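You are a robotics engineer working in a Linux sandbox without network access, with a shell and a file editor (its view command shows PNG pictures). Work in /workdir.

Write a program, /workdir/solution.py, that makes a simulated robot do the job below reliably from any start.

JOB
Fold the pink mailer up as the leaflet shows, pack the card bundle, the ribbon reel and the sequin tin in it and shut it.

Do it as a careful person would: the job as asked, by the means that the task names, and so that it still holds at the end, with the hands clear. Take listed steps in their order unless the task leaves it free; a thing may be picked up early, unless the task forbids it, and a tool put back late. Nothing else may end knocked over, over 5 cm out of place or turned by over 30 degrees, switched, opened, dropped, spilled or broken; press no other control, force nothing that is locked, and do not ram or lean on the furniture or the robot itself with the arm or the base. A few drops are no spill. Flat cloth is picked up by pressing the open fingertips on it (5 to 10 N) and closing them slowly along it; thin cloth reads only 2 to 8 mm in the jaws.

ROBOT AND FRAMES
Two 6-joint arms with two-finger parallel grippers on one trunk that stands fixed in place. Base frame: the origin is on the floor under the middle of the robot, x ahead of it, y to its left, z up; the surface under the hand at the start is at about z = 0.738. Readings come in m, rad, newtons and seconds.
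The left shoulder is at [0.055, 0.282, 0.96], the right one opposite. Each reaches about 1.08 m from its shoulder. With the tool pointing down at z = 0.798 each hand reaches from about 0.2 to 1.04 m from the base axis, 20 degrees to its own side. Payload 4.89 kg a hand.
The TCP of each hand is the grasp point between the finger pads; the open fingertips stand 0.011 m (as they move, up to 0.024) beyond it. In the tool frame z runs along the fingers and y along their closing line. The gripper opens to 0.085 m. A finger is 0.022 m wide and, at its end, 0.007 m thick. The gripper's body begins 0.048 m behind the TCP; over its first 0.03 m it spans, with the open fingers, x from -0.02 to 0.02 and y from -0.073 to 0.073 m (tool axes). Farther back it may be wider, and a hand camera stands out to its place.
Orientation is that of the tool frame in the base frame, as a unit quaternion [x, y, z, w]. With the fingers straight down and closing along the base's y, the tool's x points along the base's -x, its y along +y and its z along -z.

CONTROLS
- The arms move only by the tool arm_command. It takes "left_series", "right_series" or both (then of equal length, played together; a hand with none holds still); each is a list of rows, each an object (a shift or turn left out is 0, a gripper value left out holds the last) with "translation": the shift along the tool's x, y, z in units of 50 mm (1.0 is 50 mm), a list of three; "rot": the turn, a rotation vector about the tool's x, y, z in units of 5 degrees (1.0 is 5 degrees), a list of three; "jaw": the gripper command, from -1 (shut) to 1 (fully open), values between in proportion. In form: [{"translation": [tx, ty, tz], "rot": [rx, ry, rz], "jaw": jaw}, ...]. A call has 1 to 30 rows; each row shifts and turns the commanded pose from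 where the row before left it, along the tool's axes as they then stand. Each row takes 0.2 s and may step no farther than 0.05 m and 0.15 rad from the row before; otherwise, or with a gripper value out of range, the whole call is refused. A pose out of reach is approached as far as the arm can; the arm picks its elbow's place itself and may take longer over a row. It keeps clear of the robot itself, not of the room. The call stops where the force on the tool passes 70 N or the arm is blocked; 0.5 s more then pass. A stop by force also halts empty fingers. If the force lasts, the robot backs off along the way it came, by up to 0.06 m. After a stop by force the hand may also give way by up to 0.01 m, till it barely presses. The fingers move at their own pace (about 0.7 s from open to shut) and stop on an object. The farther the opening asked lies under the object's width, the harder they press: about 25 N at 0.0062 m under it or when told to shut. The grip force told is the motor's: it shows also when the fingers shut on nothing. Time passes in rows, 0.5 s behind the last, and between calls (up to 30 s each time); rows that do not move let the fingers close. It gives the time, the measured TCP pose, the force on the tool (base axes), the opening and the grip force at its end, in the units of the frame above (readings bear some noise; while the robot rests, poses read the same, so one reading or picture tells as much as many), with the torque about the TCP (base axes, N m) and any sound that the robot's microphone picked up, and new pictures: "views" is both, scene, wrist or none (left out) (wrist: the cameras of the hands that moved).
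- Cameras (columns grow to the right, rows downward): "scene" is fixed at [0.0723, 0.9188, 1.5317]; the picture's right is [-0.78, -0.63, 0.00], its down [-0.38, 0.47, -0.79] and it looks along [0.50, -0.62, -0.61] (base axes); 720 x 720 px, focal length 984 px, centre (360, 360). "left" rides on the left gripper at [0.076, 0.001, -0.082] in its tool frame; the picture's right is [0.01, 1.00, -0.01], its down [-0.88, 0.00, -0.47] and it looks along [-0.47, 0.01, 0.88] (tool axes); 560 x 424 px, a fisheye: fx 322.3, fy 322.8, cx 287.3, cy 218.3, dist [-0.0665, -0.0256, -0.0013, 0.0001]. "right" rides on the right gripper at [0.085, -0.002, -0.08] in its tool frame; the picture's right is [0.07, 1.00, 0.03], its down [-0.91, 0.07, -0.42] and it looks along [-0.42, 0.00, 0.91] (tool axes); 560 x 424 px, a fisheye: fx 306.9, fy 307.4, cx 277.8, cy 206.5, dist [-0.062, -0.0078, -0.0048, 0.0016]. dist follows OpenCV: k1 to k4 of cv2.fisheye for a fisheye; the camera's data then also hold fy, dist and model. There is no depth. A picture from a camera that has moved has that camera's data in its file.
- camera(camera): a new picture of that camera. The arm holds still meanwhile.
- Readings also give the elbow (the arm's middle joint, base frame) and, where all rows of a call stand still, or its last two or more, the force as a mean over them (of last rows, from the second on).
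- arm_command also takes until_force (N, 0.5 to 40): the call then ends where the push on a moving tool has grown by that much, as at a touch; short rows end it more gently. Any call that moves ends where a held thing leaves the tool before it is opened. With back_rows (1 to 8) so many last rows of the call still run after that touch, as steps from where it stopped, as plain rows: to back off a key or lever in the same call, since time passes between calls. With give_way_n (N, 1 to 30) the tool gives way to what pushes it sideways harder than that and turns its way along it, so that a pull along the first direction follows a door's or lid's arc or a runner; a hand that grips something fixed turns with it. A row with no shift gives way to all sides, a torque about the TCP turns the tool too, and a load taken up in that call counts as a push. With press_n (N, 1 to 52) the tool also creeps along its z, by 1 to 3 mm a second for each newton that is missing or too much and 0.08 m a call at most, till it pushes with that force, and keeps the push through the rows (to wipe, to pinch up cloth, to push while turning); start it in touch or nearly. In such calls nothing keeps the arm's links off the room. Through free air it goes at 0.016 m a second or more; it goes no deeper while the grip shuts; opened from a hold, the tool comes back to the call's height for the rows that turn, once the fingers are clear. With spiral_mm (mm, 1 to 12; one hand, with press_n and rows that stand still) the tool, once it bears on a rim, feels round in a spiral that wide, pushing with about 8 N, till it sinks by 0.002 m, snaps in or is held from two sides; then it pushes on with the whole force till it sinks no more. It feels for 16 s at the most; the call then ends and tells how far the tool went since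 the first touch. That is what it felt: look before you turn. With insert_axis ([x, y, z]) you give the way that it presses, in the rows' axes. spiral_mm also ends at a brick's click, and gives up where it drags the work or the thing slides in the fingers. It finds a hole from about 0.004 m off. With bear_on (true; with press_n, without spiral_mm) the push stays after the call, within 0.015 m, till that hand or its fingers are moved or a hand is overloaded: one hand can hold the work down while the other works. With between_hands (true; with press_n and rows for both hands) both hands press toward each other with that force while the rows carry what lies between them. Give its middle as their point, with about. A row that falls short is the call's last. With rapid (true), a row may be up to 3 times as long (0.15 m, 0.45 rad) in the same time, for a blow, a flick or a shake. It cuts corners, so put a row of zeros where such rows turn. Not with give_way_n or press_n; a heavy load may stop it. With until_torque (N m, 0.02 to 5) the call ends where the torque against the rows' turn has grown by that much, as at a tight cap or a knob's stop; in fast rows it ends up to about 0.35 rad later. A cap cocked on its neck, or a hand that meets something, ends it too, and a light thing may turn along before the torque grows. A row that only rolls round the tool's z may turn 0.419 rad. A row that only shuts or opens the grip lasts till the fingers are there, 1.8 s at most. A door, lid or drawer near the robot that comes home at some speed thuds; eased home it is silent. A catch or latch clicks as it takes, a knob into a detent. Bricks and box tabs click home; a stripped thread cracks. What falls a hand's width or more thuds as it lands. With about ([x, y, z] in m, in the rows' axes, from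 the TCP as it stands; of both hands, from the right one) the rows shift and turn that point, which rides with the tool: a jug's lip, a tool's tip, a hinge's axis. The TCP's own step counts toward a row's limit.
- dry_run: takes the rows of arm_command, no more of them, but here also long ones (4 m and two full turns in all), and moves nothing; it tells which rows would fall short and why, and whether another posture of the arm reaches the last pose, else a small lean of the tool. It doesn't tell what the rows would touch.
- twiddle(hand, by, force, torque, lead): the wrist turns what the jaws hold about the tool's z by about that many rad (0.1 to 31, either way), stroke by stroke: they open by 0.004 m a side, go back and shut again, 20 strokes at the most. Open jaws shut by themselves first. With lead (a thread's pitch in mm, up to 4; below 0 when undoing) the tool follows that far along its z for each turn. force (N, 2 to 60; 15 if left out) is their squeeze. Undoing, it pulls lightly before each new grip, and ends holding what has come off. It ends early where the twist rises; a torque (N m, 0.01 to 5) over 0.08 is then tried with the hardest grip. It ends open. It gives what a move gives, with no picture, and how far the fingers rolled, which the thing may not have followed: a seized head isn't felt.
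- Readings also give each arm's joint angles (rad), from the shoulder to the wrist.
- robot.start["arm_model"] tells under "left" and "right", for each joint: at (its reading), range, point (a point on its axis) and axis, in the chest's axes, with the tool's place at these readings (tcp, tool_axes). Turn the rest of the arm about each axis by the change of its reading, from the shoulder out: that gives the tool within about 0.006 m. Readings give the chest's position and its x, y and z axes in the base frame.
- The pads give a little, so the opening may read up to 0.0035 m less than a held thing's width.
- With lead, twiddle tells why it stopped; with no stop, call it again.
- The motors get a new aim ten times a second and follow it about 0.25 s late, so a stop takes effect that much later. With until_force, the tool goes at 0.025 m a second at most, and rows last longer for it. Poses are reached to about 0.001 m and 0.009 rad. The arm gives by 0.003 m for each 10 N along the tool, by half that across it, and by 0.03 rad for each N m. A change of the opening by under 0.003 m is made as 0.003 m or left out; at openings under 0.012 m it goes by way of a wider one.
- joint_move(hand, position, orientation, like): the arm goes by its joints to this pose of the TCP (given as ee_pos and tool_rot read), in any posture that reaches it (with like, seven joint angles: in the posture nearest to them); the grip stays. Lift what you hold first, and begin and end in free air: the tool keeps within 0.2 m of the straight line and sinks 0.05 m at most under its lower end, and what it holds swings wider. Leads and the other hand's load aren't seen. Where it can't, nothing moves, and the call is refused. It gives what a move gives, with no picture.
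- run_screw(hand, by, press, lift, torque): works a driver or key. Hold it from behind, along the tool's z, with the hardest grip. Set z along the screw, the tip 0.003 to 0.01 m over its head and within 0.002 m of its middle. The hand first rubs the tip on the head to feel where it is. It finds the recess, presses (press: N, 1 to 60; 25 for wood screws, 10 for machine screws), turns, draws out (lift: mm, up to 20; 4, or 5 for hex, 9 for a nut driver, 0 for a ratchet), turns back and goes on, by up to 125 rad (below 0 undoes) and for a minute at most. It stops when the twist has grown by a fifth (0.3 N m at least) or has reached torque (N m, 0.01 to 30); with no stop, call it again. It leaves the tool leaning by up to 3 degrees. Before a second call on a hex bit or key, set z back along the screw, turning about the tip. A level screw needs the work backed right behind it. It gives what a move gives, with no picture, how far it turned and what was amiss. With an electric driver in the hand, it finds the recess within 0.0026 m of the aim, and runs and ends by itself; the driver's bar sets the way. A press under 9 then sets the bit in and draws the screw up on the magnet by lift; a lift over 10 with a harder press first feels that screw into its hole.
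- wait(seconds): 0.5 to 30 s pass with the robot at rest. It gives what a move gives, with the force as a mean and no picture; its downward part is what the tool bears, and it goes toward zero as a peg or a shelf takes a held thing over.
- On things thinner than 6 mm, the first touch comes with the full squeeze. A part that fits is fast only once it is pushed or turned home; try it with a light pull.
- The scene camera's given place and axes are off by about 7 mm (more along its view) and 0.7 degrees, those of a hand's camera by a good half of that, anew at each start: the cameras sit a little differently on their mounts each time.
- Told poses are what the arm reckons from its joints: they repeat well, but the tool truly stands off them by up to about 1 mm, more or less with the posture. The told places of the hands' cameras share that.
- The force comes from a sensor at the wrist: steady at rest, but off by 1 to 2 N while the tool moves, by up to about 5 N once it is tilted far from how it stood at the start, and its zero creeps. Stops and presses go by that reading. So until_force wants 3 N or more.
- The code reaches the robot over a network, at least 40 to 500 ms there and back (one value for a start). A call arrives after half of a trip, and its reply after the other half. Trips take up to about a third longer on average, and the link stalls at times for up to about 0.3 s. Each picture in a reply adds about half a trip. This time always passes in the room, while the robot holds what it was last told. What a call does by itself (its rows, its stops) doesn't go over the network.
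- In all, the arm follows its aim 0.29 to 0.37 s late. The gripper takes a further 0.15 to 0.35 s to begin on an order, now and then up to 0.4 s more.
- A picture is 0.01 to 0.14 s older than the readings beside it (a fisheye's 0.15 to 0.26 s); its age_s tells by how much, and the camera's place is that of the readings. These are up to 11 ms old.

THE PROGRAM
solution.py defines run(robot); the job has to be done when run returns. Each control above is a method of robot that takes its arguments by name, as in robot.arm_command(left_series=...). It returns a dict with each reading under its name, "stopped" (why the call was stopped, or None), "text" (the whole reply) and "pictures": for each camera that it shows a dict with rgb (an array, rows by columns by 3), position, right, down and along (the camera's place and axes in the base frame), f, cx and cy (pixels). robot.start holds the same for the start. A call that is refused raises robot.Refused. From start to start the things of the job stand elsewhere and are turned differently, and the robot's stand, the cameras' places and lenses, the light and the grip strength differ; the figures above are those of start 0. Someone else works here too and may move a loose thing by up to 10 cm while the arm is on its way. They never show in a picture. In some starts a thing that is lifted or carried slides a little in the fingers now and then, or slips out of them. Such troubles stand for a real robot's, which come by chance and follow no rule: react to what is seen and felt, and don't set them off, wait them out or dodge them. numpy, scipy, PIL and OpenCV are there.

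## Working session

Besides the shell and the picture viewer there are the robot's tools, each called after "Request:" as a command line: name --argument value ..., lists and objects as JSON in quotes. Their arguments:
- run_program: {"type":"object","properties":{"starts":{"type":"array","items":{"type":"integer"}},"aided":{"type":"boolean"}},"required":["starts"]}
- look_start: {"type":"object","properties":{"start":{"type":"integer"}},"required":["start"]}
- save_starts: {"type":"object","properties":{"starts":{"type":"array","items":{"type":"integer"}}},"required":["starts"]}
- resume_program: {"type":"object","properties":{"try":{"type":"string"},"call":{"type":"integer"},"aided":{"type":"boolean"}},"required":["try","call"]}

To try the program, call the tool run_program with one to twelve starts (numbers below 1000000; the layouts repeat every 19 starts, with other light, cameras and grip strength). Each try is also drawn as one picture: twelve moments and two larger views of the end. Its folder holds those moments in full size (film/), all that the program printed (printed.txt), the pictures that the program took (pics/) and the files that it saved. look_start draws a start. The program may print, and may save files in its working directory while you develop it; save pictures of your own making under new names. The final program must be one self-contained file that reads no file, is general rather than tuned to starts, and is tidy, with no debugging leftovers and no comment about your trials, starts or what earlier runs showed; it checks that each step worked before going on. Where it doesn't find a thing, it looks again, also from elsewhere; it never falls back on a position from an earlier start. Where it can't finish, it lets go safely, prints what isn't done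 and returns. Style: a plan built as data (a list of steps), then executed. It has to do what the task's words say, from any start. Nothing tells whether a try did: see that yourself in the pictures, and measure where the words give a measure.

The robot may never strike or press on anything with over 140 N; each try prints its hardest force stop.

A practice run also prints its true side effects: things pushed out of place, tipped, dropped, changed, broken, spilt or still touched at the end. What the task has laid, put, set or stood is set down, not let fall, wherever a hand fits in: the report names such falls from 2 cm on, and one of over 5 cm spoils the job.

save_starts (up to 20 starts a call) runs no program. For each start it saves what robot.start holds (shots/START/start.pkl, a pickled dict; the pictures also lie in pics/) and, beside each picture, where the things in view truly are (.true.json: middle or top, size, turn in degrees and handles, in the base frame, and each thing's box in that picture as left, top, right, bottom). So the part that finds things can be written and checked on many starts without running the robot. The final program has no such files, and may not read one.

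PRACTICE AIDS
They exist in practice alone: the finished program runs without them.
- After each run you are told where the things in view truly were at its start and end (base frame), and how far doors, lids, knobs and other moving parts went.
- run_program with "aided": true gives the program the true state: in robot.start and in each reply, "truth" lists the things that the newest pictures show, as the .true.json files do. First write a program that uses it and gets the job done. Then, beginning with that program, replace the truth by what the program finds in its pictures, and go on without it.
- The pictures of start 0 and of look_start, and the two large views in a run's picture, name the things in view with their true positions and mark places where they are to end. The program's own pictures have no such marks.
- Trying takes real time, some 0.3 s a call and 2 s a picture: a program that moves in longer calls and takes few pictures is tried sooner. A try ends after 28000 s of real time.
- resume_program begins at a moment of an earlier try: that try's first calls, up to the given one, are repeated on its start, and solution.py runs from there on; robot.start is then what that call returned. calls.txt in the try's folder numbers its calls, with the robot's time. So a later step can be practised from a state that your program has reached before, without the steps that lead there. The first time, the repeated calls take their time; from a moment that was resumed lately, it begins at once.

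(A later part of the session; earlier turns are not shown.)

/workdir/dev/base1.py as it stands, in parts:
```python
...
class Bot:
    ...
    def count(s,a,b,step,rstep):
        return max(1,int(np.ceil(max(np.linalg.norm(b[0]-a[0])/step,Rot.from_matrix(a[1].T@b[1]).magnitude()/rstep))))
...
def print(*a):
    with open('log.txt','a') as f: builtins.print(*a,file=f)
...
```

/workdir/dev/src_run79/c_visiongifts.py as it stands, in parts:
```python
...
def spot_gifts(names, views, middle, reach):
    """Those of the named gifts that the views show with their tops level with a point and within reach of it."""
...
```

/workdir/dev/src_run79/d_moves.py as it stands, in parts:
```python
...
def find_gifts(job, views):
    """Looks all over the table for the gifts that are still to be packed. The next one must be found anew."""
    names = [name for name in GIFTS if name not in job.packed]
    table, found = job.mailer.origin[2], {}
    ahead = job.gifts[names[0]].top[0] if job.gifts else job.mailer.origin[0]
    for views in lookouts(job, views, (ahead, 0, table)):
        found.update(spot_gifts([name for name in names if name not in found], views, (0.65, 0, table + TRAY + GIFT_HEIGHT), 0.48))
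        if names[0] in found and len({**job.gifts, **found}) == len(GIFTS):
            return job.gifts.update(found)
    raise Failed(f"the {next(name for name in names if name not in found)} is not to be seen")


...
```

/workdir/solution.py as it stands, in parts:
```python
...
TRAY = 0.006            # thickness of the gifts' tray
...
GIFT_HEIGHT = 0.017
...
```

```bash
cd /workdir && cat src/c_visiongifts.py src/c_visiontall.py src/f_pack.py src/g_lid.py src/g_place.py
```

```text
CELL = 0.002    # the grid on which the table is searched for gifts
USUAL_SIZE = {BUNDLE: (0.085, 0.055), REEL: (0.05, 0.05), TIN: (0.046, 0.046)}


def features(name, yaw):
    """How a gift looks from above: (map, weights of the cells round its middle, mean that the map has there)."""
    x, y = np.mgrid[-30:31, -30:31] * CELL
    radius, (along, across) = np.hypot(x, y), np.tensordot(turn(UP, -yaw)[:2, :2], [x, y], 1)
    band, near, far = ((abs(across) < 0.02) & (abs(along - middle) < 0.009) for middle in (0, -0.027, 0.027))
    frame = abs(np.maximum(abs(along) - 0.05, abs(across) - 0.035)) < 0.003
    radial, lengthwise = np.exp(-2j * np.arctan2(y, x)), np.exp(-2j * np.radians(yaw))
    return {
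        TIN: [("teal", radius < 0.02, 0.7), ("not teal", abs(radius - 0.033) < 0.004, 0.8),
              ("edges", (abs(radius - 0.023) < 0.002) * radial, 0.7)],
        REEL: [("dark", radius < 0.003, 1), ("pale", abs(radius - 0.014) < 0.006, 0.85),
               ("edges", (abs(radius - 0.005) < 0.0015) * radial, 0.8), ("edges", (abs(radius - 0.025) < 0.002) * radial, 0.7)],
        BUNDLE: [("pink", near | far, 0.9), ("pale", band, 0.85),
                 *(("red", pane / pane.sum() - other / other.sum(), 0.03)
                   for pane, other in ((near, band), (far, band), (near | far, frame))),
                 ("edges", (abs(abs(across) - 0.027) < 0.002) * (abs(along) < 0.036) * -lengthwise, 0.7),
                 ("edges", (abs(abs(along) - 0.041) < 0.004) * (abs(across) < 0.02) * lengthwise, 0.6)],
    }[name]


def feature_maps(view, grid):
    """The colours at the points of a level grid, and its edges as complex numbers with twice their normals' angles."""
    pixels = view.pixels(grid)
    red, green, blue, light = (view.sample(image, pixels) for image in (view.red, view.green, view.blue, view.light))
    shade = cv2.blur(cv2.dilate(green, np.ones((9, 9))), (5, 5)) - green
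    teal, pink = (red < -0.25) & (abs(blue) < 0.22), (red > 0) & (red + blue > -0.08) & (blue < red) & (light > BLACK)
    pale = (abs(red) < 0.16) & (abs(blue + 0.1) < 0.15) & (shade < 0.3) & (light > 0.5)
    slopes = np.array([np.dot(np.dstack(np.gradient(image)), (1, 1j)) ** 2 for image in (green, 2 * red, 2 * blue)])
    return {"teal": teal, "not teal": ~teal, "pink": pink, "pale": pale, "dark": shade > 0.35, "red": np.clip(red, -0.1, 0.25),
            "edges": slopes.sum(axis=0) / (abs(slopes).sum(axis=0) + 0.001)}


def likeness(maps, name, yaw):
    """How much each cell looks like a gift's middle, from 0 to about 1."""
    shares = [signal.fftconvolve(maps[kind], weights[::-1, ::-1] / abs(weights).sum(), "same").real / mean
              for kind, weights, mean in features(name, yaw)]
    return np.prod(np.interp(shares, (0.3, 1, 1.5), (0, 1, 1.05)), axis=0)


def spot_gifts(names, views, middle, reach):
    """Those of the named gifts that the views show with their tops level with a point and within reach of it."""
    grid = middle + np.dstack(np.mgrid[-reach:reach:CELL, -reach:reach:CELL, :1])
    maps, gifts = [feature_maps(view, grid) for view in views], {}
    for name in names:
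        yaws = range(0, 180, 15) if name == BUNDLE else [None]
        each = np.array([[cv2.blur(cv2.dilate(likeness(seen, name, yaw or 0), np.ones((3, 3))), (3, 3)) for yaw in yaws]
                         for seen in maps], np.float32)
        scores = each.max(axis=0) + 0.1 * each.sum(axis=0)
        turned, row, column = np.unravel_index(scores.argmax(), scores.shape)
        if scores.max() > 0.45:
            gifts[name] = Gift(name, grid[row, column], *USUAL_SIZE[name], yaws[turned])
    return gifts


def gift_outline(gift):
    """Points on the edge of a disc's top, or of the bundle's pink panes, and the way off it at each."""
    if gift.yaw is None:
        off = np.array([toward(angle) for angle in range(0, 360, 6)])
        return gift.top + off * gift.width / 2, off
    half = np.array([gift.length / 2 - 0.003, gift.width / 2 - 0.003, 0])
    quarter = [((1, share, 0), U) for share in np.linspace(0.1, 0.8, 7)] + [((share, 1, 0), V) for share in np.linspace(0.5, 0.9, 8)]
    points, off = np.concatenate([np.array(quarter) * (*signs, 0) for signs in product((-1, 1), repeat=2)]).swapaxes(0, 1)
    return gift.top + points * half @ turn(UP, gift.yaw).T, off @ turn(UP, gift.yaw).T


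def fit_gift(gift, view, reaches, doubt):
    """Moves a gift, and changes its size by about doubt, till its outline matches a view. Gives None if it does not."""
    image = view.green / 2 + {BUNDLE: view.blue, REEL: -view.blue, TIN: -view.red}[gift.name]

    def built(changes):
        x, y, yaw, length, width = changes * (0.01, 0.01, 15, 1.5 * doubt, doubt)
        return replace(gift, top=gift.top + (x, y, 0), length=gift.length + length, width=gift.width + width,
                       yaw=None if gift.yaw is None else gift.yaw + yaw)

    def misses(changes, found, pixels, normals):
        return ((view.pixels(gift_outline(built(changes))[0][found]) - pixels) * normals).sum(axis=1)

    def costs(changes, match, blur):
        return np.concatenate([softened(misses(changes, *match) / blur), changes])

    changes = np.zeros(5)
    for reach in reaches:
        match = find_drops(view, image, *gift_outline(built(changes)), reach, 0)
        changes = least_squares(costs, changes, args=(match, 600 * reach), max_nfev=20).x
    return built(changes) if (abs(misses(changes, *match)) < 2).sum() > 35 else None


def tall_points(views, table):
    """Points on whatever stands high over the table, by the parallax between views that are a little apart."""
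    eye, axes = views[0].placing
    rays = np.dstack(np.mgrid[-1.1:1.1:0.006, -0.85:0.6:0.006, 1:2]) @ axes.T
    depths, misfits = 1 / np.arange(0.02, 5, 0.06), []
    colours = [np.dstack([view.green, view.red, view.blue]).astype(np.float32) for view in views]
    details = [cv2.GaussianBlur(each, (0, 0), 1) - cv2.GaussianBlur(each, (0, 0), 4) for each in colours]
    for depth in depths:
        seen = [cv2.remap(detail, view.pixels(eye + depth * rays).astype(np.float32), None, cv2.INTER_LINEAR)
                for view, detail in zip(views, details)]
        misfits.append(cv2.blur(np.var(seen, axis=0).sum(axis=2), (7, 7)))
    best, misfits = np.argmin(misfits, axis=0), np.array(misfits)
    rivals = np.where(abs(np.arange(len(depths))[:, None, None] - best) > 5, misfits, np.inf)
    points = (eye + depths[best, None] * rays)[misfits.min(axis=0) < 0.3 * rivals.min(axis=0)]
    points = points[(points[:, 0] > TRUNK) & (points[:, 2] > table + 0.07) & (points[:, 2] < table + 0.4)]
    cells, counts = np.unique(np.round(points / 0.015), axis=0, return_counts=True)
    return cells[counts >= 8] * 0.015


# ----------------------------------------------------------------- packing

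GRIP_HEIGHT = 0.004     # of the fingertips over the underside of a gift
TILT = 16               # a gift is tilted so far as it goes in, to keep the hand off the side wall


def berth(job, name):
    """Where a gift goes in the mailer's frame, and how far the hand leans to the front there.

    The bundle takes one half of the floor, and the reel and the tin share the other one.
    All keep clear of where the lid's wings and its tuck flap come down.
    """
    mailer, side = job.mailer, job.gift_side
    bundle, reel, tin = (job.gifts[each].width / 2 for each in (BUNDLE, REEL, TIN))
    at_reel = np.array([mailer.width / 2 - 0.003 - reel, -side * min(reel + 0.024, mailer.length / 2 - 0.028 - reel), BOARD])
    return {BUNDLE: (np.array([0.006, side * (bundle + 0.008), BOARD]), 20),
            REEL: (at_reel, 24),
            TIN: (np.array([at_reel[0] - reel - 0.001 - tin, -side * (tin + 0.013), BOARD]), 2)}[name]


def grip_pose(gift, camera_heading, lean):
    """The pose of a hand that has a lying gift in its jaws."""
    way = toward(camera_heading)
    height = GRIP_HEIGHT + PAD_HALF * np.sin(np.radians(lean)) / 2
    return tip_pose(gift.top + UP * (height - GIFT_HEIGHT), tool_axes(way, way, lean), gift.width)


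def setting_pose(job, name):
    """The pose in which a hand has just set a gift down in its berth."""
    (spot, lean), gift = berth(job, name), job.gifts[name]
    level = grip_pose(replace(gift, top=spot + UP * GIFT_HEIGHT), 180, lean)
    side = np.sign(spot[1])
    edge, tilt = spot - side * V * gift.width / 2, turn(U, side * TILT)
    return Pose(job.mailer.world(edge + tilt @ (level.at - edge)), job.mailer.axes @ tilt @ level.axes)


def way_down(job, name):
    """The path from over the mailer down to its floor, a little in front of a gift's berth."""
    mailer, setting = job.mailer, setting_pose(job, name)
    play = min(0.008, (mailer.width - 0.006 - job.gifts[REEL].width - job.gifts[TIN].width) / 2)
    centring = play + 0.4 * berth(job, name)[0][0]
    return [setting.shifted(mailer.axes @ (-short, 0, height))
            for short, height in ((centring, mailer.height + 0.02), (play, 0.035), (play, -0.012))]


def way_in(job, name, grip):
    """The path from just over a gift, wide of the lid's wings, to over the mailer."""
    mailer, start, goal = job.mailer, grip.shifted(UP * 0.03), way_down(job, name)[0]
    u, v, low = mailer.local(start.at)
    wide = job.gift_side * (mailer.length / 2 + 0.15)
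    corners = [(u, max(v, wide, key=abs), low), (-0.03, wide, mailer.local(goal.at)[2])]
    return [start, Pose(mailer.world(corners[0]), start.axes), Pose(mailer.world(corners[1]), goal.axes), goal]


def way_out(job, name, grip):
    """The path on which an empty hand comes to where its camera has a close view of a gift."""
    return [job.arms.within_reach(job.gift_side, pose.shifted(UP * rise).opened(grip.opening))
            for pose, rise in zip(way_in(job, name, grip)[2::-1], (0.05, 0.08, 0.08))]


def choose_grip(job, name, headings=range(0, 360, 20)):
    """The open pose round a gift that has the most room to spare on the way there and back.

    The hand slants toward its base, or inward of that, only as far as its reach and the obstacles demand,
    and keeps its two fingertips level if it can.
    """
    arms, gift, side, lean = job.arms, job.gifts[name], job.gift_side, berth(job, name)[1]
    others = replace(job, gifts={other: job.gifts[other] for other in job.gifts if other != name})

    def choice(camera_heading, slant, inward):
        level, slant_to = grip_pose(gift, camera_heading, lean), turn(UP, side * inward) @ arms.homeward(side, gift.top)
        grip = tip_pose(level.at + level.axes[:, 2] * tip_length(gift.width),
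                        turn(np.cross(UP, slant_to), slant) @ level.axes, min(OPEN, gift.width + 0.02))
        way = arms.steps({side: way_out(job, name, grip) + [grip] + way_in(job, name, grip)}, 0.1)[side][::2] + [grip]
        balls, radii = arms.swept(side, way)
        spare = (arms.slack(side, way) + 0.01, room(others, side, [grip]), (job.mailer.distances(balls) - radii).min() + 0.005,
                 arms.clearance(side, way) / 2)
        return np.minimum(spare, 0.01).sum() - 2e-5 * (len(way) + inward) - 0.0007 * slant - 0.04 * abs(grip.axes[2, 1]), grip

    if gift.yaw is None:
        slants = range(0, 40 - lean, 7)
    else:
        headings, slants = {round(each + wrapped(gift.yaw - each, 180), 1) % 360 for each in headings}, range(0, 15, 2)
    return max((choice(*way) for way in product(headings, slants, (0, 50))), key=lambda each: each[0])[1]


def sight_gift(job, name):
    """Brings the open hand over a gift and measures the gift from there. Gives the pose for gripping it."""
    arms, side, grip = job.arms, job.gift_side, choose_grip(job, name)
    way = way_out(job, name, grip)
    for look in range(5):
        arms.travel({side: way}, rest=2, views="wrist")
        (view,), expected = job.views(), job.gifts[name].top
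        spotted = spot_gifts([name], [view], expected, 0.16).get(name)
        gift = spotted and fit_gift(spotted, view, (0.008, 0.004, 0.002), 0.003)
        if not gift:
            way = [way_out(job, name, grip)[-1].shifted(0.03 * (toward(120 * look) + UP))]
            continue
        job.gifts[name] = gift
        if np.linalg.norm(gift.top - expected) < 0.015:
            return choose_grip(job, name, [tilt_and_heading(grip.axes)[1]])
        grip = choose_grip(job, name)
        way = way_out(job, name, grip)[1:]
    raise Failed(f"the {name} is not where it was seen")


def take_gift(job, name):
    arms, side, grip = job.arms, job.gift_side, sight_gift(job, name)
    gift = job.gifts[name]
    arms.travel({side: [grip.shifted(UP * 0.02)]})
    if not arms.feel(side, -UP * 0.045, 4, step=0.004) or job.mailer.local(arms.tip(side))[2] > 0.019:
        raise Failed(f"the fingers did not get down beside the {name}")
    rise = GRIP_HEIGHT + tip_length(gift.width) - tip_length(grip.opening) - abs(grip.axes[2, 1]) * grip.opening / 4
    arms.move({side: [arms.aim[side].shifted(UP * rise)]})
    arms.set_jaws(side, 0)
    if abs(arms.opening(side) - gift.width) > 0.007:
        raise Failed(f"the {name} is not in the jaws")
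    gift.width = arms.opening(side)


def lower_gift(job, name):
    """Lowers a held gift from over the mailer to its floor, and slides it into its berth."""
    arms, side = job.arms, job.gift_side
    down, setting = way_down(job, name), setting_pose(job, name)
    arms.move({side: down}, step=0.005, carrying=True, until_force=5)
    if arms.pose(side).at[2] > setting.at[2] + 0.014:
        raise Failed(f"the {name} did not get down to the mailer's floor")
    arms.move({side: [arms.aim[side].shifted((setting.at - down[-1].at) * (1, 1, 0) + UP * 0.002)]}, step=0.003, carrying=True)


def pack(job, name):
    arms, mailer, side = job.arms, job.mailer, job.gift_side
    if name not in job.packed:
        find_gifts(job, job.views())
    if name in job.packed or (abs(mailer.local(job.gifts[name].top)[:2]) < (mailer.width / 2, mailer.length / 2)).all():
        return job.packed.add(name)
    arms.travel({-side: [standby(job, -side)]})
    take_gift(job, name)
    gift, way = job.gifts[name], way_in(job, name, arms.aim[side])
    try:
        arms.move({side: way}, step=0.03, rest=1, views="both", carrying=True)
        if has_moved(mailer, job.views()):
            raise Failed("the mailer has been moved")
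        lower_gift(job, name)
    except Failed:
        if arms.gripping(side):
            passed = np.argmin([np.linalg.norm(pose.at - arms.aim[side].at) for pose in way])
            lifted = arms.aim[side].shifted(UP * max(0, way[passed].at[2] - arms.aim[side].at[2]))
            arms.move({side: [lifted] + way[min(passed, 2)::-1]}, step=0.03, carrying=True)
        raise
    arms.set_jaws(side, gift.width + 0.008)
    gift.top = mailer.world(berth(job, name)[0] + UP * GIFT_HEIGHT)
    job.packed.add(name)
    arms.travel({side: [arms.within_reach(side, pose.shifted(UP * rise)) for pose, rise in ((way[-1], 0.01), (way[-2], 0.05))]})


# ----------------------------------------------------------------- the lid

def tuck_grips(job, side, angles):
    """The poses of a hand that has the upright lid's tuck flap in its jaws at these angles."""
    mailer = job.mailer
    point = [mailer.tuck_line + mailer.tuck_length - 0.032, side * (mailer.wing_line - 0.037), BOARD / 2]
    slant = mailer.folds[BACK] + mailer.folds.get(LID, 0) - 90
    return job.arms.easiest(side, ([mailer.pose(mailer.folded(TUCK, point, {TUCK: angle}),
                                                turn(-V, slant + angle) @ tool_axes(side * V, side * V, lean))
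                                    for angle in angles] for lean in (20, 35, 50, 65)))


def wing_sweep(mailer, side, last):
    """The poses in which a fingertip swings a wing of the upright lid in to this angle."""
    point = [mailer.lid_line + 0.62 * mailer.width, side * (mailer.wing_line + mailer.wing_depth - 0.016), 0]
    poses = []
    for angle in (-30, *np.linspace(0, last, 9)):
        forward, outward = np.interp(angle, (0, 150), (8, 30)), np.interp(angle, (60, 160), (35, 10))
        poses.append(pushing(mailer, ("wing", side), point, angle, turn(-V, forward) @ tool_axes(-U, side * V, outward)))
    return poses


def fold_wing(job, side):
    """The other hand steadies the lid by its tuck flap."""
    arms, mailer = job.arms, job.mailer
    sweep, (grip,) = wing_sweep(mailer, side, 165), tuck_grips(job, -side, [0])
    approach(job, {-side: grip.opened(0.05), side: sweep[0]}, 0.055)
    pinch(job, -side, grip, "the tuck flap")
    arms.move({side: sweep[1:]}, step=0.015)
    arms.wait(SETTING_TIME)
    arms.move({side: sweep[-2:3:-1]}, step=0.03)
    arms.set_jaws(-side, 0.04)


def hold_rim(job, side):
    """Sets two fingertips on a side wall, clear of the lid, and leaves them pressing."""
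    mailer = job.mailer
    spot = [-0.01, side * (mailer.length / 2 + 0.005), mailer.height + 0.009]
    approach(job, {side: mailer.pose(spot, tool_axes(side * V, side * V, 22), 0.05)})
    job.arms.bear_down(side, 30)


def fold_tuck(job):
    arms, side = job.arms, -job.near
    grips = tuck_grips(job, side, np.linspace(job.mailer.folds.get(TUCK, 0), 88, 12))
    hold_rim(job, -side)
    approach(job, {side: grips[0].opened(0.05)}, 0.055)
    pinch(job, side, grips[0], "the tuck flap")
    arms.move({side: grips[1:]})
    arms.wait(SETTING_TIME)
    arms.move({side: grips[:5:-1]})
    arms.set_jaws(side, 0.045)


def shut_lid(job):
    """One open finger bends the tuck flap in behind the front wall, and the other one presses the lid down."""
    arms, mailer, side = job.arms, job.mailer, job.near
    radius, flap, inside = mailer.tuck_line - mailer.lid_line, mailer.tuck_length, mailer.width - 0.014
    tuck = np.degrees(np.arccos((inside ** 2 - radius ** 2 - flap ** 2) / (2 * radius * flap)))
    entry = 90 - heading(radius * U + flap * toward(tuck))
    on_flap, on_lid = U * (mailer.tuck_line + 0.62 * flap), U * (mailer.tuck_line - 0.8 * flap)
    across = mailer.folded(LID, on_lid, {LID: entry}) - mailer.folded(TUCK, on_flap, {LID: entry, TUCK: tuck})
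    opening, lean = np.linalg.norm(across), heading(across[::2])

    def guiding(lid, angle):
        slant = lean + max(0, lid - entry)
        back_of_finger = PAD_THICK * np.interp(lid + angle - slant, (75, 105), (1, 0))
        point = mailer.folded(TUCK, on_flap, {LID: lid, TUCK: angle})
        return mailer.pose(point + turn(-V, slant) @ U * (back_of_finger + opening / 2),
                           tool_axes(side * V, -U, slant), opening)

    def pressing(lid, slant, width):
        point = mailer.folded(LID, on_lid, {LID: lid})
        return mailer.pose(point - turn(-V, slant) @ U * width / 2, tool_axes(side * V, -U, slant), width)

    start = np.array([mailer.folds.get(LID, 0), mailer.folds[TUCK] - 3])
    bent = np.array([min(start[0] + 12, entry - 10), 100])
    hold_rim(job, -side)
    if start[0] > 78:
        approach(job, {side: pressing(start[0] - 6, 5, opening + 0.015)}, 0.06)
    else:
        approach(job, {side: guiding(*(start - (0, 20)))}, 0.04)
        arms.move({side: [guiding(*way) for way in np.linspace(start, bent, 4)]}, step=0.006)
        arms.move({side: [guiding(*way) for way in np.linspace(bent, (entry - 10, 100), 6)[1:]]}, step=0.01)
        arms.move({side: [guiding(entry + past, tuck) for past in (-6, 0, 8)]}, step=0.004)
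        arms.move({side: [pressing(entry + 11, 12, opening), pressing(entry + 19, 5, opening).shifted(mailer.axes @ U * -0.003)]},
                  step=0.004)
        arms.move({side: [pressing(lid, 5, opening + 0.015) for lid in np.linspace(entry + 20, 86, 3)]}, step=0.004)
    arms.feel(side, -UP * 0.04, 10)
    arms.wait(SETTING_TIME)
    arms.move({side: [arms.aim[side].shifted(UP * 0.02)]}, step=0.005)


# ------------------------------------------------------ placing the mailer

ENOUGH = 0.02       # room to spare that is worth sliding the mailer for
ELBOW_ROOM = 0.5    # the arms are cramped with the mailer nearer than this to their bases
TRAY_REACH = 0.095  # the gifts' tray ends within this distance of their middles


def part_way(start, goal, share):
    """The mailer on its way from start to goal. It goes sideways first, and ahead and round later."""
    origin = start.origin + (goal.origin - start.origin) * (share ** 2, 1 - (1 - share) ** 2, 0)
    return replace(start, origin=origin, yaw=start.yaw + wrapped(goal.yaw - start.yaw) * share ** 2)


def sliding(job, side, goal):
    """The poses of a hand that goes along just over a side panel while the mailer moves to where goal lies."""
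    arms, mailer = job.arms, job.mailer
    if mailer.rolled(side):
        spot = [-0.02, side * mailer.ear_line, mailer.height + 0.012]
    else:
        spot = [-0.01, side * (mailer.length / 2 + 0.045), BOARD + 0.012]
    places = [part_way(mailer, goal, share) for share in np.linspace(0, 1, 13)]
    home, out = places[8].axes.T @ arms.homeward(side, places[8].world(spot)), side * V
    return arms.easiest(side, ([place.pose(spot, tool_axes(home, way, 18)) for place in places]
                               for way in (out + home, home, out, out - home)))


def slide(job, goal):
    """Presses a hand on each side panel and slides the mailer to where goal lies."""
    arms, paths = job.arms, {side: sliding(job, side, goal) for side in HAND}
    approach(job, {side: path[0] for side, path in paths.items()})
    for side in HAND:
        if not arms.feel(side, -UP * 0.02, 4):
            raise Failed("a hand found nothing to press on")
    arms.move({side: [pose.shifted(arms.aim[side].at - path[0].at - UP * 0.003) for pose in path]
               for side, path in paths.items()}, step=0.008)
    job.mailer = replace(job.mailer, origin=goal.origin, yaw=goal.yaw)
    review(job)


def seek_room(job, spare, shifts, yaws):
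    """Slides the mailer by one of these shifts and to one of these yaws, no more than it takes to have room to spare."""
    mailer, tops = job.mailer, np.array([gift.top for gift in job.gifts.values()])
    closest = min(TRAY_REACH, *mailer.distances(tops)) - 0.002

    def effort(place):
        return np.hypot(np.linalg.norm(place.origin - mailer.origin), 0.001 * (place.yaw - mailer.yaw))

    def merit(place):
        if any(part_way(mailer, place, share).distances(tops).min() < closest for share in (0.25, 0.5, 0.75, 1)):
            return -np.inf
        return min(spare(replace(job, mailer=place)), *place.distances(job.arms.obstacles),
                   *(job.arms.slack(side, sliding(job, side, place)) for side in HAND))

    best, most = mailer, -np.inf
    for place in sorted((replace(mailer, origin=mailer.origin + shift, yaw=yaw) for shift, yaw in product(shifts, yaws)),
                        key=effort):
        found = merit(place)
        if found > most + 0.004:
            best, most = place, found
        if most >= ENOUGH - 0.004:
            break
    for _ in range(3 if effort(best) > 0.002 else 0):
        slide(job, best)
        if spare(job) > min(0, most - 0.01):
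            break


def from_gifts(job):
    """The level direction from the gifts to the mailer."""
    return unit((job.mailer.origin - np.mean([gift.top for gift in job.gifts.values()], axis=0)) * (1, 1, 0))


def room_for_walls(job):
    mailer = replace(job.mailer, folds={FRONT: 72, BACK: 80})
    spare = [np.hypot(*(mailer.origin - base)[:2]) - ELBOW_ROOM for base in job.arms.base.values()]
    for side in HAND:
        spare.append(room(job, side, [
            *ear_sweep(mailer, ("back ear", side))[::4], *ear_sweep(mailer, ("front ear", side))[::4],
            bracing(mailer, side), front_grip(mailer, side, 60), side_grip(mailer, side, 0),
            lifting(mailer, ("outer", side), side * V * (mailer.side_end + 0.03), 5, 35)]))
        spare.append(job.arms.clearance(side, [before_ear(mailer, (kind, side)) for kind in ("back ear", "front ear")]))
    return min(spare)


def room_to_finish(job):
    job = replace(job, mailer=replace(job.mailer, folds={BACK: 88}))
    poses = {side: [*wing_sweep(job.mailer, side, 165)[::3], *tuck_grips(job, side, [0])] for side in HAND}
    poses[job.gift_side] += [setting_pose(job, name) for name in job.gifts]
    return min(room(replace(job, gifts={}), side, [pose.shifted(UP * 0.04) for pose in poses[side]]) for side in HAND)


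def place_blank(job):
    """The flat blank is wide, so it is hardly shifted."""
    shifts = np.outer((0, 0.02, 0.04, 0.06), V * np.sign(from_gifts(job)[1]))
    seek_room(job, lambda placed: share_back_wall(placed)[2], shifts, np.linspace(np.clip(job.mailer.yaw, -5, 45), 0, 4))


def place_for_walls(job):
    """With its lid off the table the mailer can move back. It hardly moves toward the table's near edge."""
    shifts = [U * ahead + V * np.sign(from_gifts(job)[1]) * aside
              for ahead, aside in product(np.arange(-0.04, 0.21, 0.02), np.arange(0, 0.15, 0.02))]
    seek_room(job, room_for_walls, shifts, [*np.linspace(np.clip(job.mailer.yaw, 0, 30), 3, 3), 15])


def place_for_lid(job):
    """The mailer is small now, and the table surely goes on toward the gifts."""
    shifts = np.outer(np.arange(0, 0.11, 0.02), -from_gifts(job))
    seek_room(job, room_to_finish, shifts, np.linspace(np.clip(job.mailer.yaw, -8, 12), 0, 3))
```

```bash
cd /workdir && python3 - <<'EOF'
import re
def sub(f,a,b):
    s=open(f).read(); assert s.count(a)==1,(f,a); open(f,'w').write(s.replace(a,b))
sub('src/c_visiongifts.py',
"""    quarter = [((1, share, 0), U) for share in np.linspace(0.1, 0.8, 7)] + [((share, 1, 0), V) for share in np.linspace(0.5, 0.9, 8)]
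""",
"""    quarter = [((1, share, 0), U) for share in np.linspace(0.1, 0.8, 7)]
    quarter += [((share, 1, 0), V) for share in np.linspace(0.5, 0.9, 8)]
""")
sub('src/c_visiongifts.py',"""CELL = 0.002 ""","""# ---------------------------------------------- seeing gifts and obstacles

CELL = 0.002 """)
sub('src/d_moves.py',
"""        found.update(spot_gifts([name for name in names if name not in found], views, (0.65, 0, table + TRAY + GIFT_HEIGHT), 0.48))
""",
"""        missing = [name for name in names if name not in found]
        found.update(spot_gifts(missing, views, (0.65, 0, table + TRAY + GIFT_HEIGHT), 0.48))
""")
EOF
python3 dev/build.py final && awk 'length>130{print FILENAME": "FNR": "length}' solution.py; wc -l solution.py
python3 - <<'EOF'
import ast,re,collections
s=open('/workdir/solution.py').read(); t=ast.parse(s)
names=collections.Counter(re.findall(r'[A-Za-z_]\w*',s))
for n in ast.walk(t):
    if isinstance(n,(ast.FunctionDef,ast.ClassDef)) and names[n.name]<2: print('unused def',n.name)
    if isinstance(n,ast.Name) and isinstance(n.ctx,ast.Store) and names[n.id]<2: print('unused name',n.id)
    if isinstance(n,ast.alias) and names[(n.asname or n.name)]<2: print('unused import',n.name)
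for f in ast.walk(t):
    if isinstance(f,ast.FunctionDef):
        st={n.id for n in ast.walk(f) if isinstance(n,ast.Name) and isinstance(n.ctx,ast.Store)}|{a.arg for a in f.args.args}
        ld={n.id for n in ast.walk(f) if isinstance(n,ast.Name) and isinstance(n.ctx,ast.Load)}
        u=st-ld-{'_','self'}
        if u: print(f.name,u)
print([w for w in ('truth','open(','pickle','imwrite','TODO') if w in s])
EOF
md5sum solution.py; cp solution.py dev/solution_run81.py; rm -rf dev/src_run81; cp -r src dev/src_run81
```

```text
1785 solution.py
unused def run
[]
9575623be28342197e3764953164c25d  solution.py
```

Request:
run_program --starts '[211,212,213,214,215,216,217,218,219,221,222,239]'

```text
start 211: the program ran to its end; ended at 792 s after 232 calls; force stops 0; side effects: none; picture: runs/081_start211/film.png
truly, at the start (base frame, m): pink mailer middle [0.71, 0.214, 0.732], turned -90.0 degrees; card bundle middle [0.891, -0.161, 0.745], turned 95.0 degrees; pink mailer inside top [0.714, 0.214, 0.734], turned -90.0 degrees; ribbon reel middle [0.813, -0.196, 0.745], turned -13.0 degrees; sequin tin middle [0.71, -0.234, 0.745], turned 104.0 degrees; gift board middle [0.805, -0.212, 0.734], turned -67.0 degrees; pink mailer left outer wall middle [0.71, 0.348, 0.732], turned to 0.0 degrees (shut 90.0, open 0.0); pink mailer left wall top middle [0.71, 0.389, 0.732], turned to 0.0 degrees (shut 90.0, open 0.0); pink mailer left front ear middle [0.612, 0.335, 0.732], turned to -0.0 degrees (shut 90.0, open 0.0); pink mailer left inner wall middle [0.71, 0.429, 0.732], turned to 0.0 degrees (shut 90.0, open 0.0); pink mailer left back ear middle [0.808, 0.335, 0.732], turned to 0.0 degrees (shut 90.0, open 0.0); pink mailer front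 wall middle [0.611, 0.214, 0.732], turned to 0.0 degrees (shut 90.0, open 0.0); pink mailer back wall middle [0.809, 0.214, 0.732], turned to -0.0 degrees (shut 90.0, open 0.0); pink mailer right inner wall middle [0.711, -0.001, 0.732], turned to 0.0 degrees (shut 90.0, open 0.0); spray bottle middle [1.002, -0.35, 0.866], turned -125.0 degrees; pink mailer left lid wing middle [0.907, 0.328, 0.732], turned to 0.0 degrees (shut 90.0, open 0.0)
truly, at the end (base frame, m): pink mailer right wall top middle [0.72, 0.143, 0.807], turned to 92.8 degrees (shut 90.0, open 0.0); pink mailer left wall top middle [0.714, 0.33, 0.807], turned to 93.4 degrees (shut 90.0, open 0.0); pink mailer right lid wing middle [0.721, 0.155, 0.777], turned to 97.2 degrees (shut 90.0, open 0.0); pink mailer right outer wall middle [0.72, 0.14, 0.77], turned to 89.6 degrees (shut 90.0, open 0.0); pink mailer right inner wall middle [0.72, 0.147, 0.77], turned to 86.7 degrees (shut 90.0, open 0.0); pink mailer left lid wing middle [0.716, 0.319, 0.777], turned to 95.7 degrees (shut 90.0, open 0.0); pink mailer left outer wall middle [0.714, 0.333, 0.77], turned to 89.7 degrees (shut 90.0, open 0.0); pink mailer lid middle [0.718, 0.236, 0.805], turned to 91.2 degrees (shut 90.0, open 0.0); pink mailer left inner wall middle [0.714, 0.326, 0.77], turned to 86.0 degrees (shut 90.0, open 0.0); pink mailer front wall middle [0.655, 0.234, 0.769], turned to 89.3 degrees (shut 90.0, open 0.0); pink mailer back wall middle [0.778, 0.238, 0.77], turned to 91.0 degrees (shut 90.0, open 0.0); gift board middle [0.805, -0.212, 0.734], turned -67.0 degrees; purple t-shirt middle [0.924, 0.692, 0.763], its own corners (two of the hem, then the upper outer ends) [[1.002, 0.705, 0.732], [0.931, 0.688, 0.732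], [0.864, 0.784, 0.732], [0.987, 0.621, 0.732]], the middle of its top edge [0.838, 0.705, 0.736], 20% lying open
truly, parts that move: pink mailer left outer wall turns from 90 (shut) to 0 (open) degrees: 0 at the start, 0 to 93.1 on the way, 89.7 at the end; pink mailer left wall top turns from 90 (shut) to 0 (open) degrees: 0 at the start, 0 to 99.6 on the way, 93.4 at the end; pink mailer left front ear turns from 90 (shut) to 0 (open) degrees: -0 at the start, -0 to 148.6 on the way, 89.6 at the end; pink mailer left inner wall turns from 90 (shut) to 0 (open) degrees: 0 at the start, 0 to 102.5 on the way, 86 at the end; pink mailer left back ear turns from 90 (shut) to 0 (open) degrees: 0 at the start, -1.8 to 151.4 on the way, 89.6 at the end; pink mailer front wall turns from 90 (shut) to 0 (open) degrees: 0 at the start, 0 to 122 on the way, 89.3 at the end; pink mailer back wall turns from 90 (shut) to 0 (open) degrees: -0 at the start, -0 to 135.8 on the way, 91 at the end; pink mailer right inner wall turns from 90 (shut) to 0 (open) degrees: 0 at the start, -0.1 to 102.3 on the way, 86.7 at the end
The mailer is folded, packed and shut.

start 212: the program ran to its end; ended at 783 s after 240 calls; force stops 0; side effects: none; picture: runs/081_start212/film.png
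truly, at the start (base frame, m): pink mailer middle [0.538, 0.065, 0.736], turned -60.0 degrees; card bundle middle [0.646, -0.23, 0.748], turned -26.0 degrees; pink mailer inside top [0.542, 0.067, 0.737], turned -60.0 degrees; ribbon reel middle [0.536, -0.227, 0.75], turned 12.0 degrees; sequin tin middle [0.477, -0.177, 0.749], turned -37.0 degrees; succulent middle [0.744, -0.431, 0.789], turned -11.0 degrees; gift board middle [0.569, -0.213, 0.737], turned -118.0 degrees; pink mailer back wall middle [0.621, 0.112, 0.736], turned to -0.0 degrees (shut 90.0, open 0.0); pink mailer left outer wall middle [0.477, 0.173, 0.736], turned to 0.0 degrees (shut 90.0, open 0.0); pink mailer left back ear middle [0.562, 0.212, 0.736], turned to 0.0 degrees (shut 90.0, open 0.0); pink mailer right inner wall middle [0.635, -0.106, 0.736], turned to 0.0 degrees (shut 90.0, open 0.0); pink mailer left wall top middle [0.459, 0.204, 0.736], turned to 0.0 degrees (shut 90.0, open 0.0); pink mailer front wall middle [0.456, 0.018, 0.736], turned to 0.0 degrees (shut 90.0, open 0.0); pink mailer left front ear middle [0.399, 0.12, 0.736], turned to -0.0 degrees (shut 90.0, open 0.0); pink mailer left inner wall middle [0.442, 0.235, 0.736], turned to 0.0 degrees (shut 90.0, open 0.0); pink mailer left lid wing middle [0.651, 0.249, 0.736], turned to 0.0 degrees (shut 90.0, open 0.0)
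truly, at the end (base frame, m): pink mailer right wall top middle [0.635, 0.036, 0.801], turned to 93.2 degrees (shut 90.0, open 0.0); pink mailer left wall top middle [0.594, 0.209, 0.801], turned to 93.0 degrees (shut 90.0, open 0.0); pink mailer right lid wing middle [0.634, 0.046, 0.775], turned to 95.2 degrees (shut 90.0, open 0.0); pink mailer right outer wall middle [0.636, 0.033, 0.769], turned to 89.6 degrees (shut 90.0, open 0.0); pink mailer right inner wall middle [0.634, 0.04, 0.768], turned to 86.1 degrees (shut 90.0, open 0.0); pink mailer left lid wing middle [0.597, 0.198, 0.775], turned to 96.3 degrees (shut 90.0, open 0.0); pink mailer left outer wall middle [0.593, 0.212, 0.769], turned to 89.6 degrees (shut 90.0, open 0.0); pink mailer left inner wall middle [0.594, 0.205, 0.768], turned to 86.3 degrees (shut 90.0, open 0.0); pink mailer lid middle [0.615, 0.122, 0.799], turned to 91.1 degrees (shut 90.0, open 0.0); pink mailer front wall middle [0.553, 0.108, 0.768], turned to 89.3 degrees (shut 90.0, open 0.0); pink mailer tuck flap middle [0.556, 0.108, 0.767], turned to 88.5 degrees (shut 90.0, open 0.0); pink mailer back wall middle [0.675, 0.137, 0.768], turned to 91.1 degrees (shut 90.0, open 0.0); gift board middle [0.569, -0.214, 0.737], turned -118.0 degrees
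truly, parts that move: pink mailer back wall turns from 90 (shut) to 0 (open) degrees: -0 at the start, -0 to 134.9 on the way, 91.1 at the end; pink mailer left outer wall turns from 90 (shut) to 0 (open) degrees: 0 at the start, 0 to 93.8 on the way, 89.6 at the end; pink mailer left back ear turns from 90 (shut) to 0 (open) degrees: 0 at the start, -0.9 to 155.6 on the way, 89.6 at the end; pink mailer right inner wall turns from 90 (shut) to 0 (open) degrees: 0 at the start, 0 to 104.9 on the way, 86.1 at the end; pink mailer left wall top turns from 90 (shut) to 0 (open) degrees: 0 at the start, 0 to 99.3 on the way, 93 at the end; pink mailer front wall turns from 90 (shut) to 0 (open) degrees: 0 at the start, 0 to 132 on the way, 89.3 at the end; pink mailer left front ear turns from 90 (shut) to 0 (open) degrees: -0 at the start, -0 to 152 on the way, 89.5 at the end; pink mailer left inner wall turns from 90 (shut) to 0 (open) degrees: 0 at the start, 0 to 104.3 on the way, 86.3 at the end
Could not pack the ribbon reel: the ribbon reel is not in the jaws
The mailer is folded, packed and shut.

start 213: the program ran to its end; ended at 742 s after 217 calls; force stops 0; side effects: none; picture: runs/081_start213/film.png
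truly, at the start (base frame, m): pink mailer middle [0.427, 0.22, 0.737], turned -91.0 degrees; card bundle middle [0.549, -0.02, 0.749], turned -155.0 degrees; pink mailer inside top [0.431, 0.22, 0.739], turned -91.0 degrees; ribbon reel middle [0.465, -0.154, 0.75], turned 173.0 degrees; sequin tin middle [0.479, -0.085, 0.75], turned 118.0 degrees; pink mailer left lid wing middle [0.609, 0.322, 0.737], turned to 0.0 degrees (shut 90.0, open 0.0); pink mailer left back ear middle [0.518, 0.334, 0.737], turned to 0.0 degrees (shut 90.0, open 0.0); pink mailer lid middle [0.608, 0.219, 0.737], turned to -0.0 degrees (shut 90.0, open 0.0); pink mailer back wall middle [0.518, 0.22, 0.737], turned to -0.0 degrees (shut 90.0, open 0.0); succulent middle [0.661, -0.274, 0.79], turned -88.0 degrees; pink mailer left outer wall middle [0.428, 0.343, 0.737], turned to -0.0 degrees (shut 90.0, open 0.0); pink mailer tuck flap middle [0.695, 0.218, 0.737], turned to -0.0 degrees (shut 90.0, open 0.0); pink mailer left wall top middle [0.428, 0.378, 0.737], turned to 0.0 degrees (shut 90.0, open 0.0); gift board middle [0.506, -0.085, 0.738], turned -34.0 degrees; pink mailer left inner wall middle [0.428, 0.413, 0.737], turned to 0.0 degrees (shut 90.0, open 0.0); pink mailer right lid wing middle [0.607, 0.116, 0.737], turned to 0.0 degrees (shut 90.0, open 0.0)
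truly, at the end (base frame, m): pink mailer right wall top middle [0.59, 0.224, 0.8], turned to 91.9 degrees (shut 90.0, open 0.0); pink mailer left wall top middle [0.59, 0.4, 0.8], turned to 93.6 degrees (shut 90.0, open 0.0); pink mailer right lid wing middle [0.591, 0.234, 0.775], turned to 94.7 degrees (shut 90.0, open 0.0); pink mailer right outer wall middle [0.59, 0.22, 0.769], turned to 89.6 degrees (shut 90.0, open 0.0); pink mailer right inner wall middle [0.59, 0.227, 0.769], turned to 87.4 degrees (shut 90.0, open 0.0); pink mailer left lid wing middle [0.591, 0.389, 0.775], turned to 96.7 degrees (shut 90.0, open 0.0); pink mailer left outer wall middle [0.59, 0.403, 0.769], turned to 89.6 degrees (shut 90.0, open 0.0); pink mailer left front ear middle [0.556, 0.4, 0.768], turned to 89.5 degrees (shut 90.0, open 0.0); pink mailer left inner wall middle [0.59, 0.396, 0.769], turned to 85.7 degrees (shut 90.0, open 0.0); pink mailer lid middle [0.59, 0.312, 0.798], turned to 91.3 degrees (shut 90.0, open 0.0); pink mailer front wall middle [0.53, 0.312, 0.769], turned to 89.4 degrees (shut 90.0, open 0.0); pink mailer tuck flap middle [0.533, 0.312, 0.768], turned to 88.3 degrees (shut 90.0, open 0.0); pink mailer back wall middle [0.649, 0.312, 0.769], turned to 91.0 degrees (shut 90.0, open 0.0); gift board middle [0.506, -0.085, 0.738], turned -34.0 degrees; purple t-shirt middle [0.592, 0.784, 0.768], its own corners (two of the hem, then the upper outer ends) [[0.668, 0.804, 0.737], [0.599, 0.782, 0.737], [0.524, 0.871, 0.737], [0.66, 0.72, 0.737]], the middle of its top edge [0.505, 0.79, 0.741], 20% lying open; leaflet middle [0.872, 0.336, 0.868], turned -78.0 degrees
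truly, parts that move: pink mailer left lid wing turns from 90 (shut) to 0 (open) degrees: 0 at the start, -0.8 to 164 on the way, 96.7 at the end; pink mailer left back ear turns from 90 (shut) to 0 (open) degrees: 0 at the start, -0.6 to 157.3 on the way, 89.5 at the end; pink mailer lid turns from 90 (shut) to 0 (open) degrees: -0 at the start, -8.1 to 91.3 on the way, 91.3 at the end; pink mailer back wall turns from 90 (shut) to 0 (open) degrees: -0 at the start, -0 to 134.6 on the way, 91 at the end; pink mailer left outer wall turns from 90 (shut) to 0 (open) degrees: -0 at the start, -0 to 93.6 on the way, 89.6 at the end; pink mailer tuck flap turns from 90 (shut) to 0 (open) degrees: -0 at the start, -0.6 to 112.3 on the way, 88.3 at the end; pink mailer left wall top turns from 90 (shut) to 0 (open) degrees: 0 at the start, 0 to 99.4 on the way, 93.6 at the end; pink mailer left inner wall turns from 90 (shut) to 0 (open) degrees: 0 at the start, 0 to 109.6 on the way, 85.7 at the end
The mailer is folded, packed and shut.

start 214: the program ran to its end; ended at 845 s after 248 calls; force stops 0; side effects: none; picture: runs/081_start214/film.png
truly, at the start (base frame, m): pink mailer middle [0.68, 0.247, 0.749], turned -62.0 degrees; card bundle middle [0.692, -0.067, 0.762], turned -132.0 degrees; pink mailer inside top [0.684, 0.249, 0.75], turned -62.0 degrees; ribbon reel middle [0.711, -0.168, 0.761], turned -129.0 degrees; sequin tin middle [0.747, -0.246, 0.762], turned 8.0 degrees; pink mailer left front ear middle [0.537, 0.311, 0.749], turned to -0.0 degrees (shut 90.0, open 0.0); pink mailer left outer wall middle [0.616, 0.368, 0.749], turned to -0.0 degrees (shut 90.0, open 0.0); pink mailer left wall top middle [0.597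, 0.404, 0.749], turned to 0.0 degrees (shut 90.0, open 0.0); pink mailer left inner wall middle [0.578, 0.439, 0.749], turned to 0.0 degrees (shut 90.0, open 0.0); gift board middle [0.715, -0.138, 0.75], turned 12.0 degrees; pink mailer front wall middle [0.594, 0.201, 0.749], turned to 0.0 degrees (shut 90.0, open 0.0); pink mailer left back ear middle [0.706, 0.401, 0.749], turned to 0.0 degrees (shut 90.0, open 0.0); pink mailer back wall middle [0.766, 0.293, 0.749], turned to -0.0 degrees (shut 90.0, open 0.0); pink mailer left lid wing middle [0.796, 0.441, 0.749], turned to 0.0 degrees (shut 90.0, open 0.0); pink mailer right front ear middle [0.653, 0.093, 0.749], turned to -0.0 degrees (shut 90.0, open 0.0); pink mailer right outer wall middle [0.744, 0.126, 0.749], turned to -0.0 degrees (shut 90.0, open 0.0)
truly, at the end (base frame, m): pink mailer right wall top middle [0.695, 0.176, 0.822], turned to 92.9 degrees (shut 90.0, open 0.0); pink mailer left wall top middle [0.638, 0.362, 0.822], turned to 93.3 degrees (shut 90.0, open 0.0); pink mailer right lid wing middle [0.693, 0.187, 0.792], turned to 97.0 degrees (shut 90.0, open 0.0); pink mailer right outer wall middle [0.696, 0.173, 0.786], turned to 89.6 degrees (shut 90.0, open 0.0); pink mailer right inner wall middle [0.694, 0.18, 0.786], turned to 86.5 degrees (shut 90.0, open 0.0); pink mailer left lid wing middle [0.643, 0.351, 0.792], turned to 97.1 degrees (shut 90.0, open 0.0); pink mailer left outer wall middle [0.637, 0.365, 0.786], turned to 89.6 degrees (shut 90.0, open 0.0); pink mailer left inner wall middle [0.639, 0.358, 0.786], turned to 86.1 degrees (shut 90.0, open 0.0); pink mailer lid middle [0.667, 0.269, 0.82], turned to 91.2 degrees (shut 90.0, open 0.0); pink mailer front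 wall middle [0.609, 0.251, 0.785], turned to 89.3 degrees (shut 90.0, open 0.0); pink mailer back wall middle [0.724, 0.286, 0.786], turned to 91.0 degrees (shut 90.0, open 0.0); gift board middle [0.715, -0.138, 0.75], turned 12.0 degrees
truly, parts that move: pink mailer left front ear turns from 90 (shut) to 0 (open) degrees: -0 at the start, -0 to 147.9 on the way, 89.5 at the end; pink mailer left outer wall turns from 90 (shut) to 0 (open) degrees: -0 at the start, -0 to 93 on the way, 89.6 at the end; pink mailer left wall top turns from 90 (shut) to 0 (open) degrees: 0 at the start, 0 to 99.6 on the way, 93.3 at the end; pink mailer left inner wall turns from 90 (shut) to 0 (open) degrees: 0 at the start, 0 to 105.8 on the way, 86.1 at the end; pink mailer front wall turns from 90 (shut) to 0 (open) degrees: 0 at the start, 0 to 120.7 on the way, 89.3 at the end; pink mailer left back ear turns from 90 (shut) to 0 (open) degrees: 0 at the start, -1.4 to 151.9 on the way, 89.6 at the end; pink mailer back wall turns from 90 (shut) to 0 (open) degrees: -0 at the start, -0 to 135.3 on the way, 91 at the end; pink mailer left lid wing turns from 90 (shut) to 0 (open) degrees: 0 at the start, -1 to 165.3 on the way, 97.1 at the end
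Could not pack the sequin tin: stopped in row 5 (right hand): the held thing left the tool; the commanded pose is now the measured one
The mailer is folded, packed and shut.

start 215: the program ran to its end; ended at 693 s after 216 calls; force stops 1, the hardest at 101 N; side effects: none; picture: runs/081_start215/film.png
truly, at the start (base frame, m): pink mailer middle [0.759, 0.197, 0.736], turned -49.0 degrees; card bundle middle [0.807, -0.258, 0.75], turned 98.0 degrees; pink mailer inside top [0.762, 0.2, 0.737], turned -49.0 degrees; ribbon reel middle [0.798, -0.156, 0.749], turned 10.0 degrees; sequin tin middle [0.792, -0.072, 0.749], turned 93.0 degrees; pink mailer left outer wall middle [0.67, 0.301, 0.736], turned to 0.0 degrees (shut 90.0, open 0.0); pink mailer left wall top middle [0.643, 0.332, 0.736], turned to 0.0 degrees (shut 90.0, open 0.0); pink mailer left front ear middle [0.604, 0.227, 0.736], turned to -0.0 degrees (shut 90.0, open 0.0); pink mailer left inner wall middle [0.617, 0.362, 0.736], turned to 0.0 degrees (shut 90.0, open 0.0); pink mailer left back ear middle [0.753, 0.355, 0.736], turned to 0.0 degrees (shut 90.0, open 0.0); pink mailer front wall middle [0.684, 0.132, 0.736], turned to 0.0 degrees (shut 90.0, open 0.0); pink mailer back wall middle [0.835, 0.262, 0.736], turned to -0.0 degrees (shut 90.0, open 0.0); pink mailer left lid wing middle [0.833, 0.415, 0.736], turned to 0.0 degrees (shut 90.0, open 0.0); gift board middle [0.806, -0.187, 0.738], turned -169.0 degrees; pink mailer right front ear middle [0.765, 0.04, 0.736], turned to -0.0 degrees (shut 90.0, open 0.0); pink mailer lid middle [0.909, 0.327, 0.736], turned to -0.0 degrees (shut 90.0, open 0.0)
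truly, at the end (base frame, m): pink mailer middle [0.723, 0.282, 0.736], turned -83.0 degrees; card bundle middle [0.807, -0.258, 0.75], turned 98.0 degrees; pink mailer inside top [0.727, 0.283, 0.738], turned -83.0 degrees; ribbon reel middle [0.798, -0.156, 0.749], turned 10.0 degrees; sequin tin middle [0.792, -0.072, 0.749], turned 93.0 degrees; pink mailer left lid wing middle [0.773, 0.405, 0.872], turned to -0.7 degrees (shut 90.0, open 0.0); pink mailer right lid wing middle [0.8, 0.174, 0.872], turned to -0.0 degrees (shut 90.0, open 0.0); pink mailer tuck flap middle [0.788, 0.29, 0.966], turned to -0.0 degrees (shut 90.0, open 0.0); pink mailer left wall top middle [0.712, 0.377, 0.811], turned to 94.8 degrees (shut 90.0, open 0.0); pink mailer right wall top middle [0.734, 0.187, 0.811], turned to 89.8 degrees (shut 90.0, open 0.0); pink mailer lid middle [0.786, 0.29, 0.872], turned to -0.5 degrees (shut 90.0, open 0.0); pink mailer left outer wall middle [0.712, 0.381, 0.774], turned to 89.7 degrees (shut 90.0, open 0.0); pink mailer right outer wall middle [0.734, 0.184, 0.774], turned to 89.6 degrees (shut 90.0, open 0.0); pink mailer left front ear middle [0.678, 0.373, 0.772], turned to 89.6 degrees (shut 90.0, open 0.0); pink mailer left inner wall middle [0.712, 0.374, 0.773], turned to 85.5 degrees (shut 90.0, open 0.0); pink mailer right front ear middle [0.7, 0.183, 0.772], turned to 89.6 degrees (shut 90.0, open 0.0)
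truly, parts that move: pink mailer left outer wall turns from 90 (shut) to 0 (open) degrees: 0 at the start, 0 to 93.9 on the way, 89.7 at the end; pink mailer left wall top turns from 90 (shut) to 0 (open) degrees: 0 at the start, 0 to 99.4 on the way, 94.8 at the end; pink mailer left front ear turns from 90 (shut) to 0 (open) degrees: -0 at the start, -0 to 149.7 on the way, 89.6 at the end; pink mailer left inner wall turns from 90 (shut) to 0 (open) degrees: 0 at the start, 0 to 98.5 on the way, 85.5 at the end; pink mailer left back ear turns from 90 (shut) to 0 (open) degrees: 0 at the start, -2.3 to 155.2 on the way, 89.6 at the end; pink mailer front wall turns from 90 (shut) to 0 (open) degrees: 0 at the start, 0 to 124.3 on the way, 89.6 at the end; pink mailer back wall turns from 90 (shut) to 0 (open) degrees: -0 at the start, -0 to 136.1 on the way, 89.5 at the end; pink mailer left lid wing turns from 90 (shut) to 0 (open) degrees: 0 at the start, -0.7 to 8.4 on the way, -0.7 at the end
Could not roll the left side wall over: stopped in row 6 (left hand): the force on the tool passed its limit at 101 N (the readings are from after the stop); the commanded pose is now the measured one
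Could not roll the left side wall over: the side wall's tabs did not click home
Could not roll the left side wall over: the side wall's tabs did not click home
Could not roll the left side wall over: the side wall's tabs did not click home
Not done: roll the left side wall over; slide the mailer to where its lid is in reach; pack the card bundle; pack the ribbon reel; pack the sequin tin; fold the lid's left wing; fold the lid's right wing; fold the tuck flap; shut the lid.

start 216: the program ran to its end; ended at 740 s after 229 calls; force stops 0; side effects: none; picture: runs/081_start216/film.png
truly, at the start (base frame, m): pink mailer middle [0.572, 0.375, 0.747], turned -79.0 degrees; card bundle middle [0.802, 0.029, 0.759], turned 18.0 degrees; pink mailer inside top [0.576, 0.375, 0.748], turned -79.0 degrees; ribbon reel middle [0.878, 0.078, 0.76], turned 160.0 degrees; sequin tin middle [0.944, 0.097, 0.759], turned 147.0 degrees; pink mailer left outer wall middle [0.546, 0.511, 0.747], turned to 0.0 degrees (shut 90.0, open 0.0); pink mailer left wall top middle [0.539, 0.548, 0.747], turned to 0.0 degrees (shut 90.0, open 0.0); pink mailer left inner wall middle [0.532, 0.584, 0.747], turned to 0.0 degrees (shut 90.0, open 0.0); pink mailer left back ear middle [0.641, 0.519, 0.747], turned to 0.0 degrees (shut 90.0, open 0.0); pink mailer left front ear middle [0.455, 0.484, 0.747], turned to -0.0 degrees (shut 90.0, open 0.0); pink mailer back wall middle [0.666, 0.392, 0.747], turned to -0.0 degrees (shut 90.0, open 0.0); pink mailer front wall middle [0.478, 0.357, 0.747], turned to 0.0 degrees (shut 90.0, open 0.0); pink mailer left lid wing middle [0.737, 0.527, 0.747], turned to 0.0 degrees (shut 90.0, open 0.0); pink mailer lid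 middle [0.759, 0.41, 0.747], turned to -0.0 degrees (shut 90.0, open 0.0); pink mailer right inner wall middle [0.612, 0.165, 0.747], turned to 0.0 degrees (shut 90.0, open 0.0); pink mailer right outer wall middle [0.598, 0.238, 0.747], turned to 0.0 degrees (shut 90.0, open 0.0)
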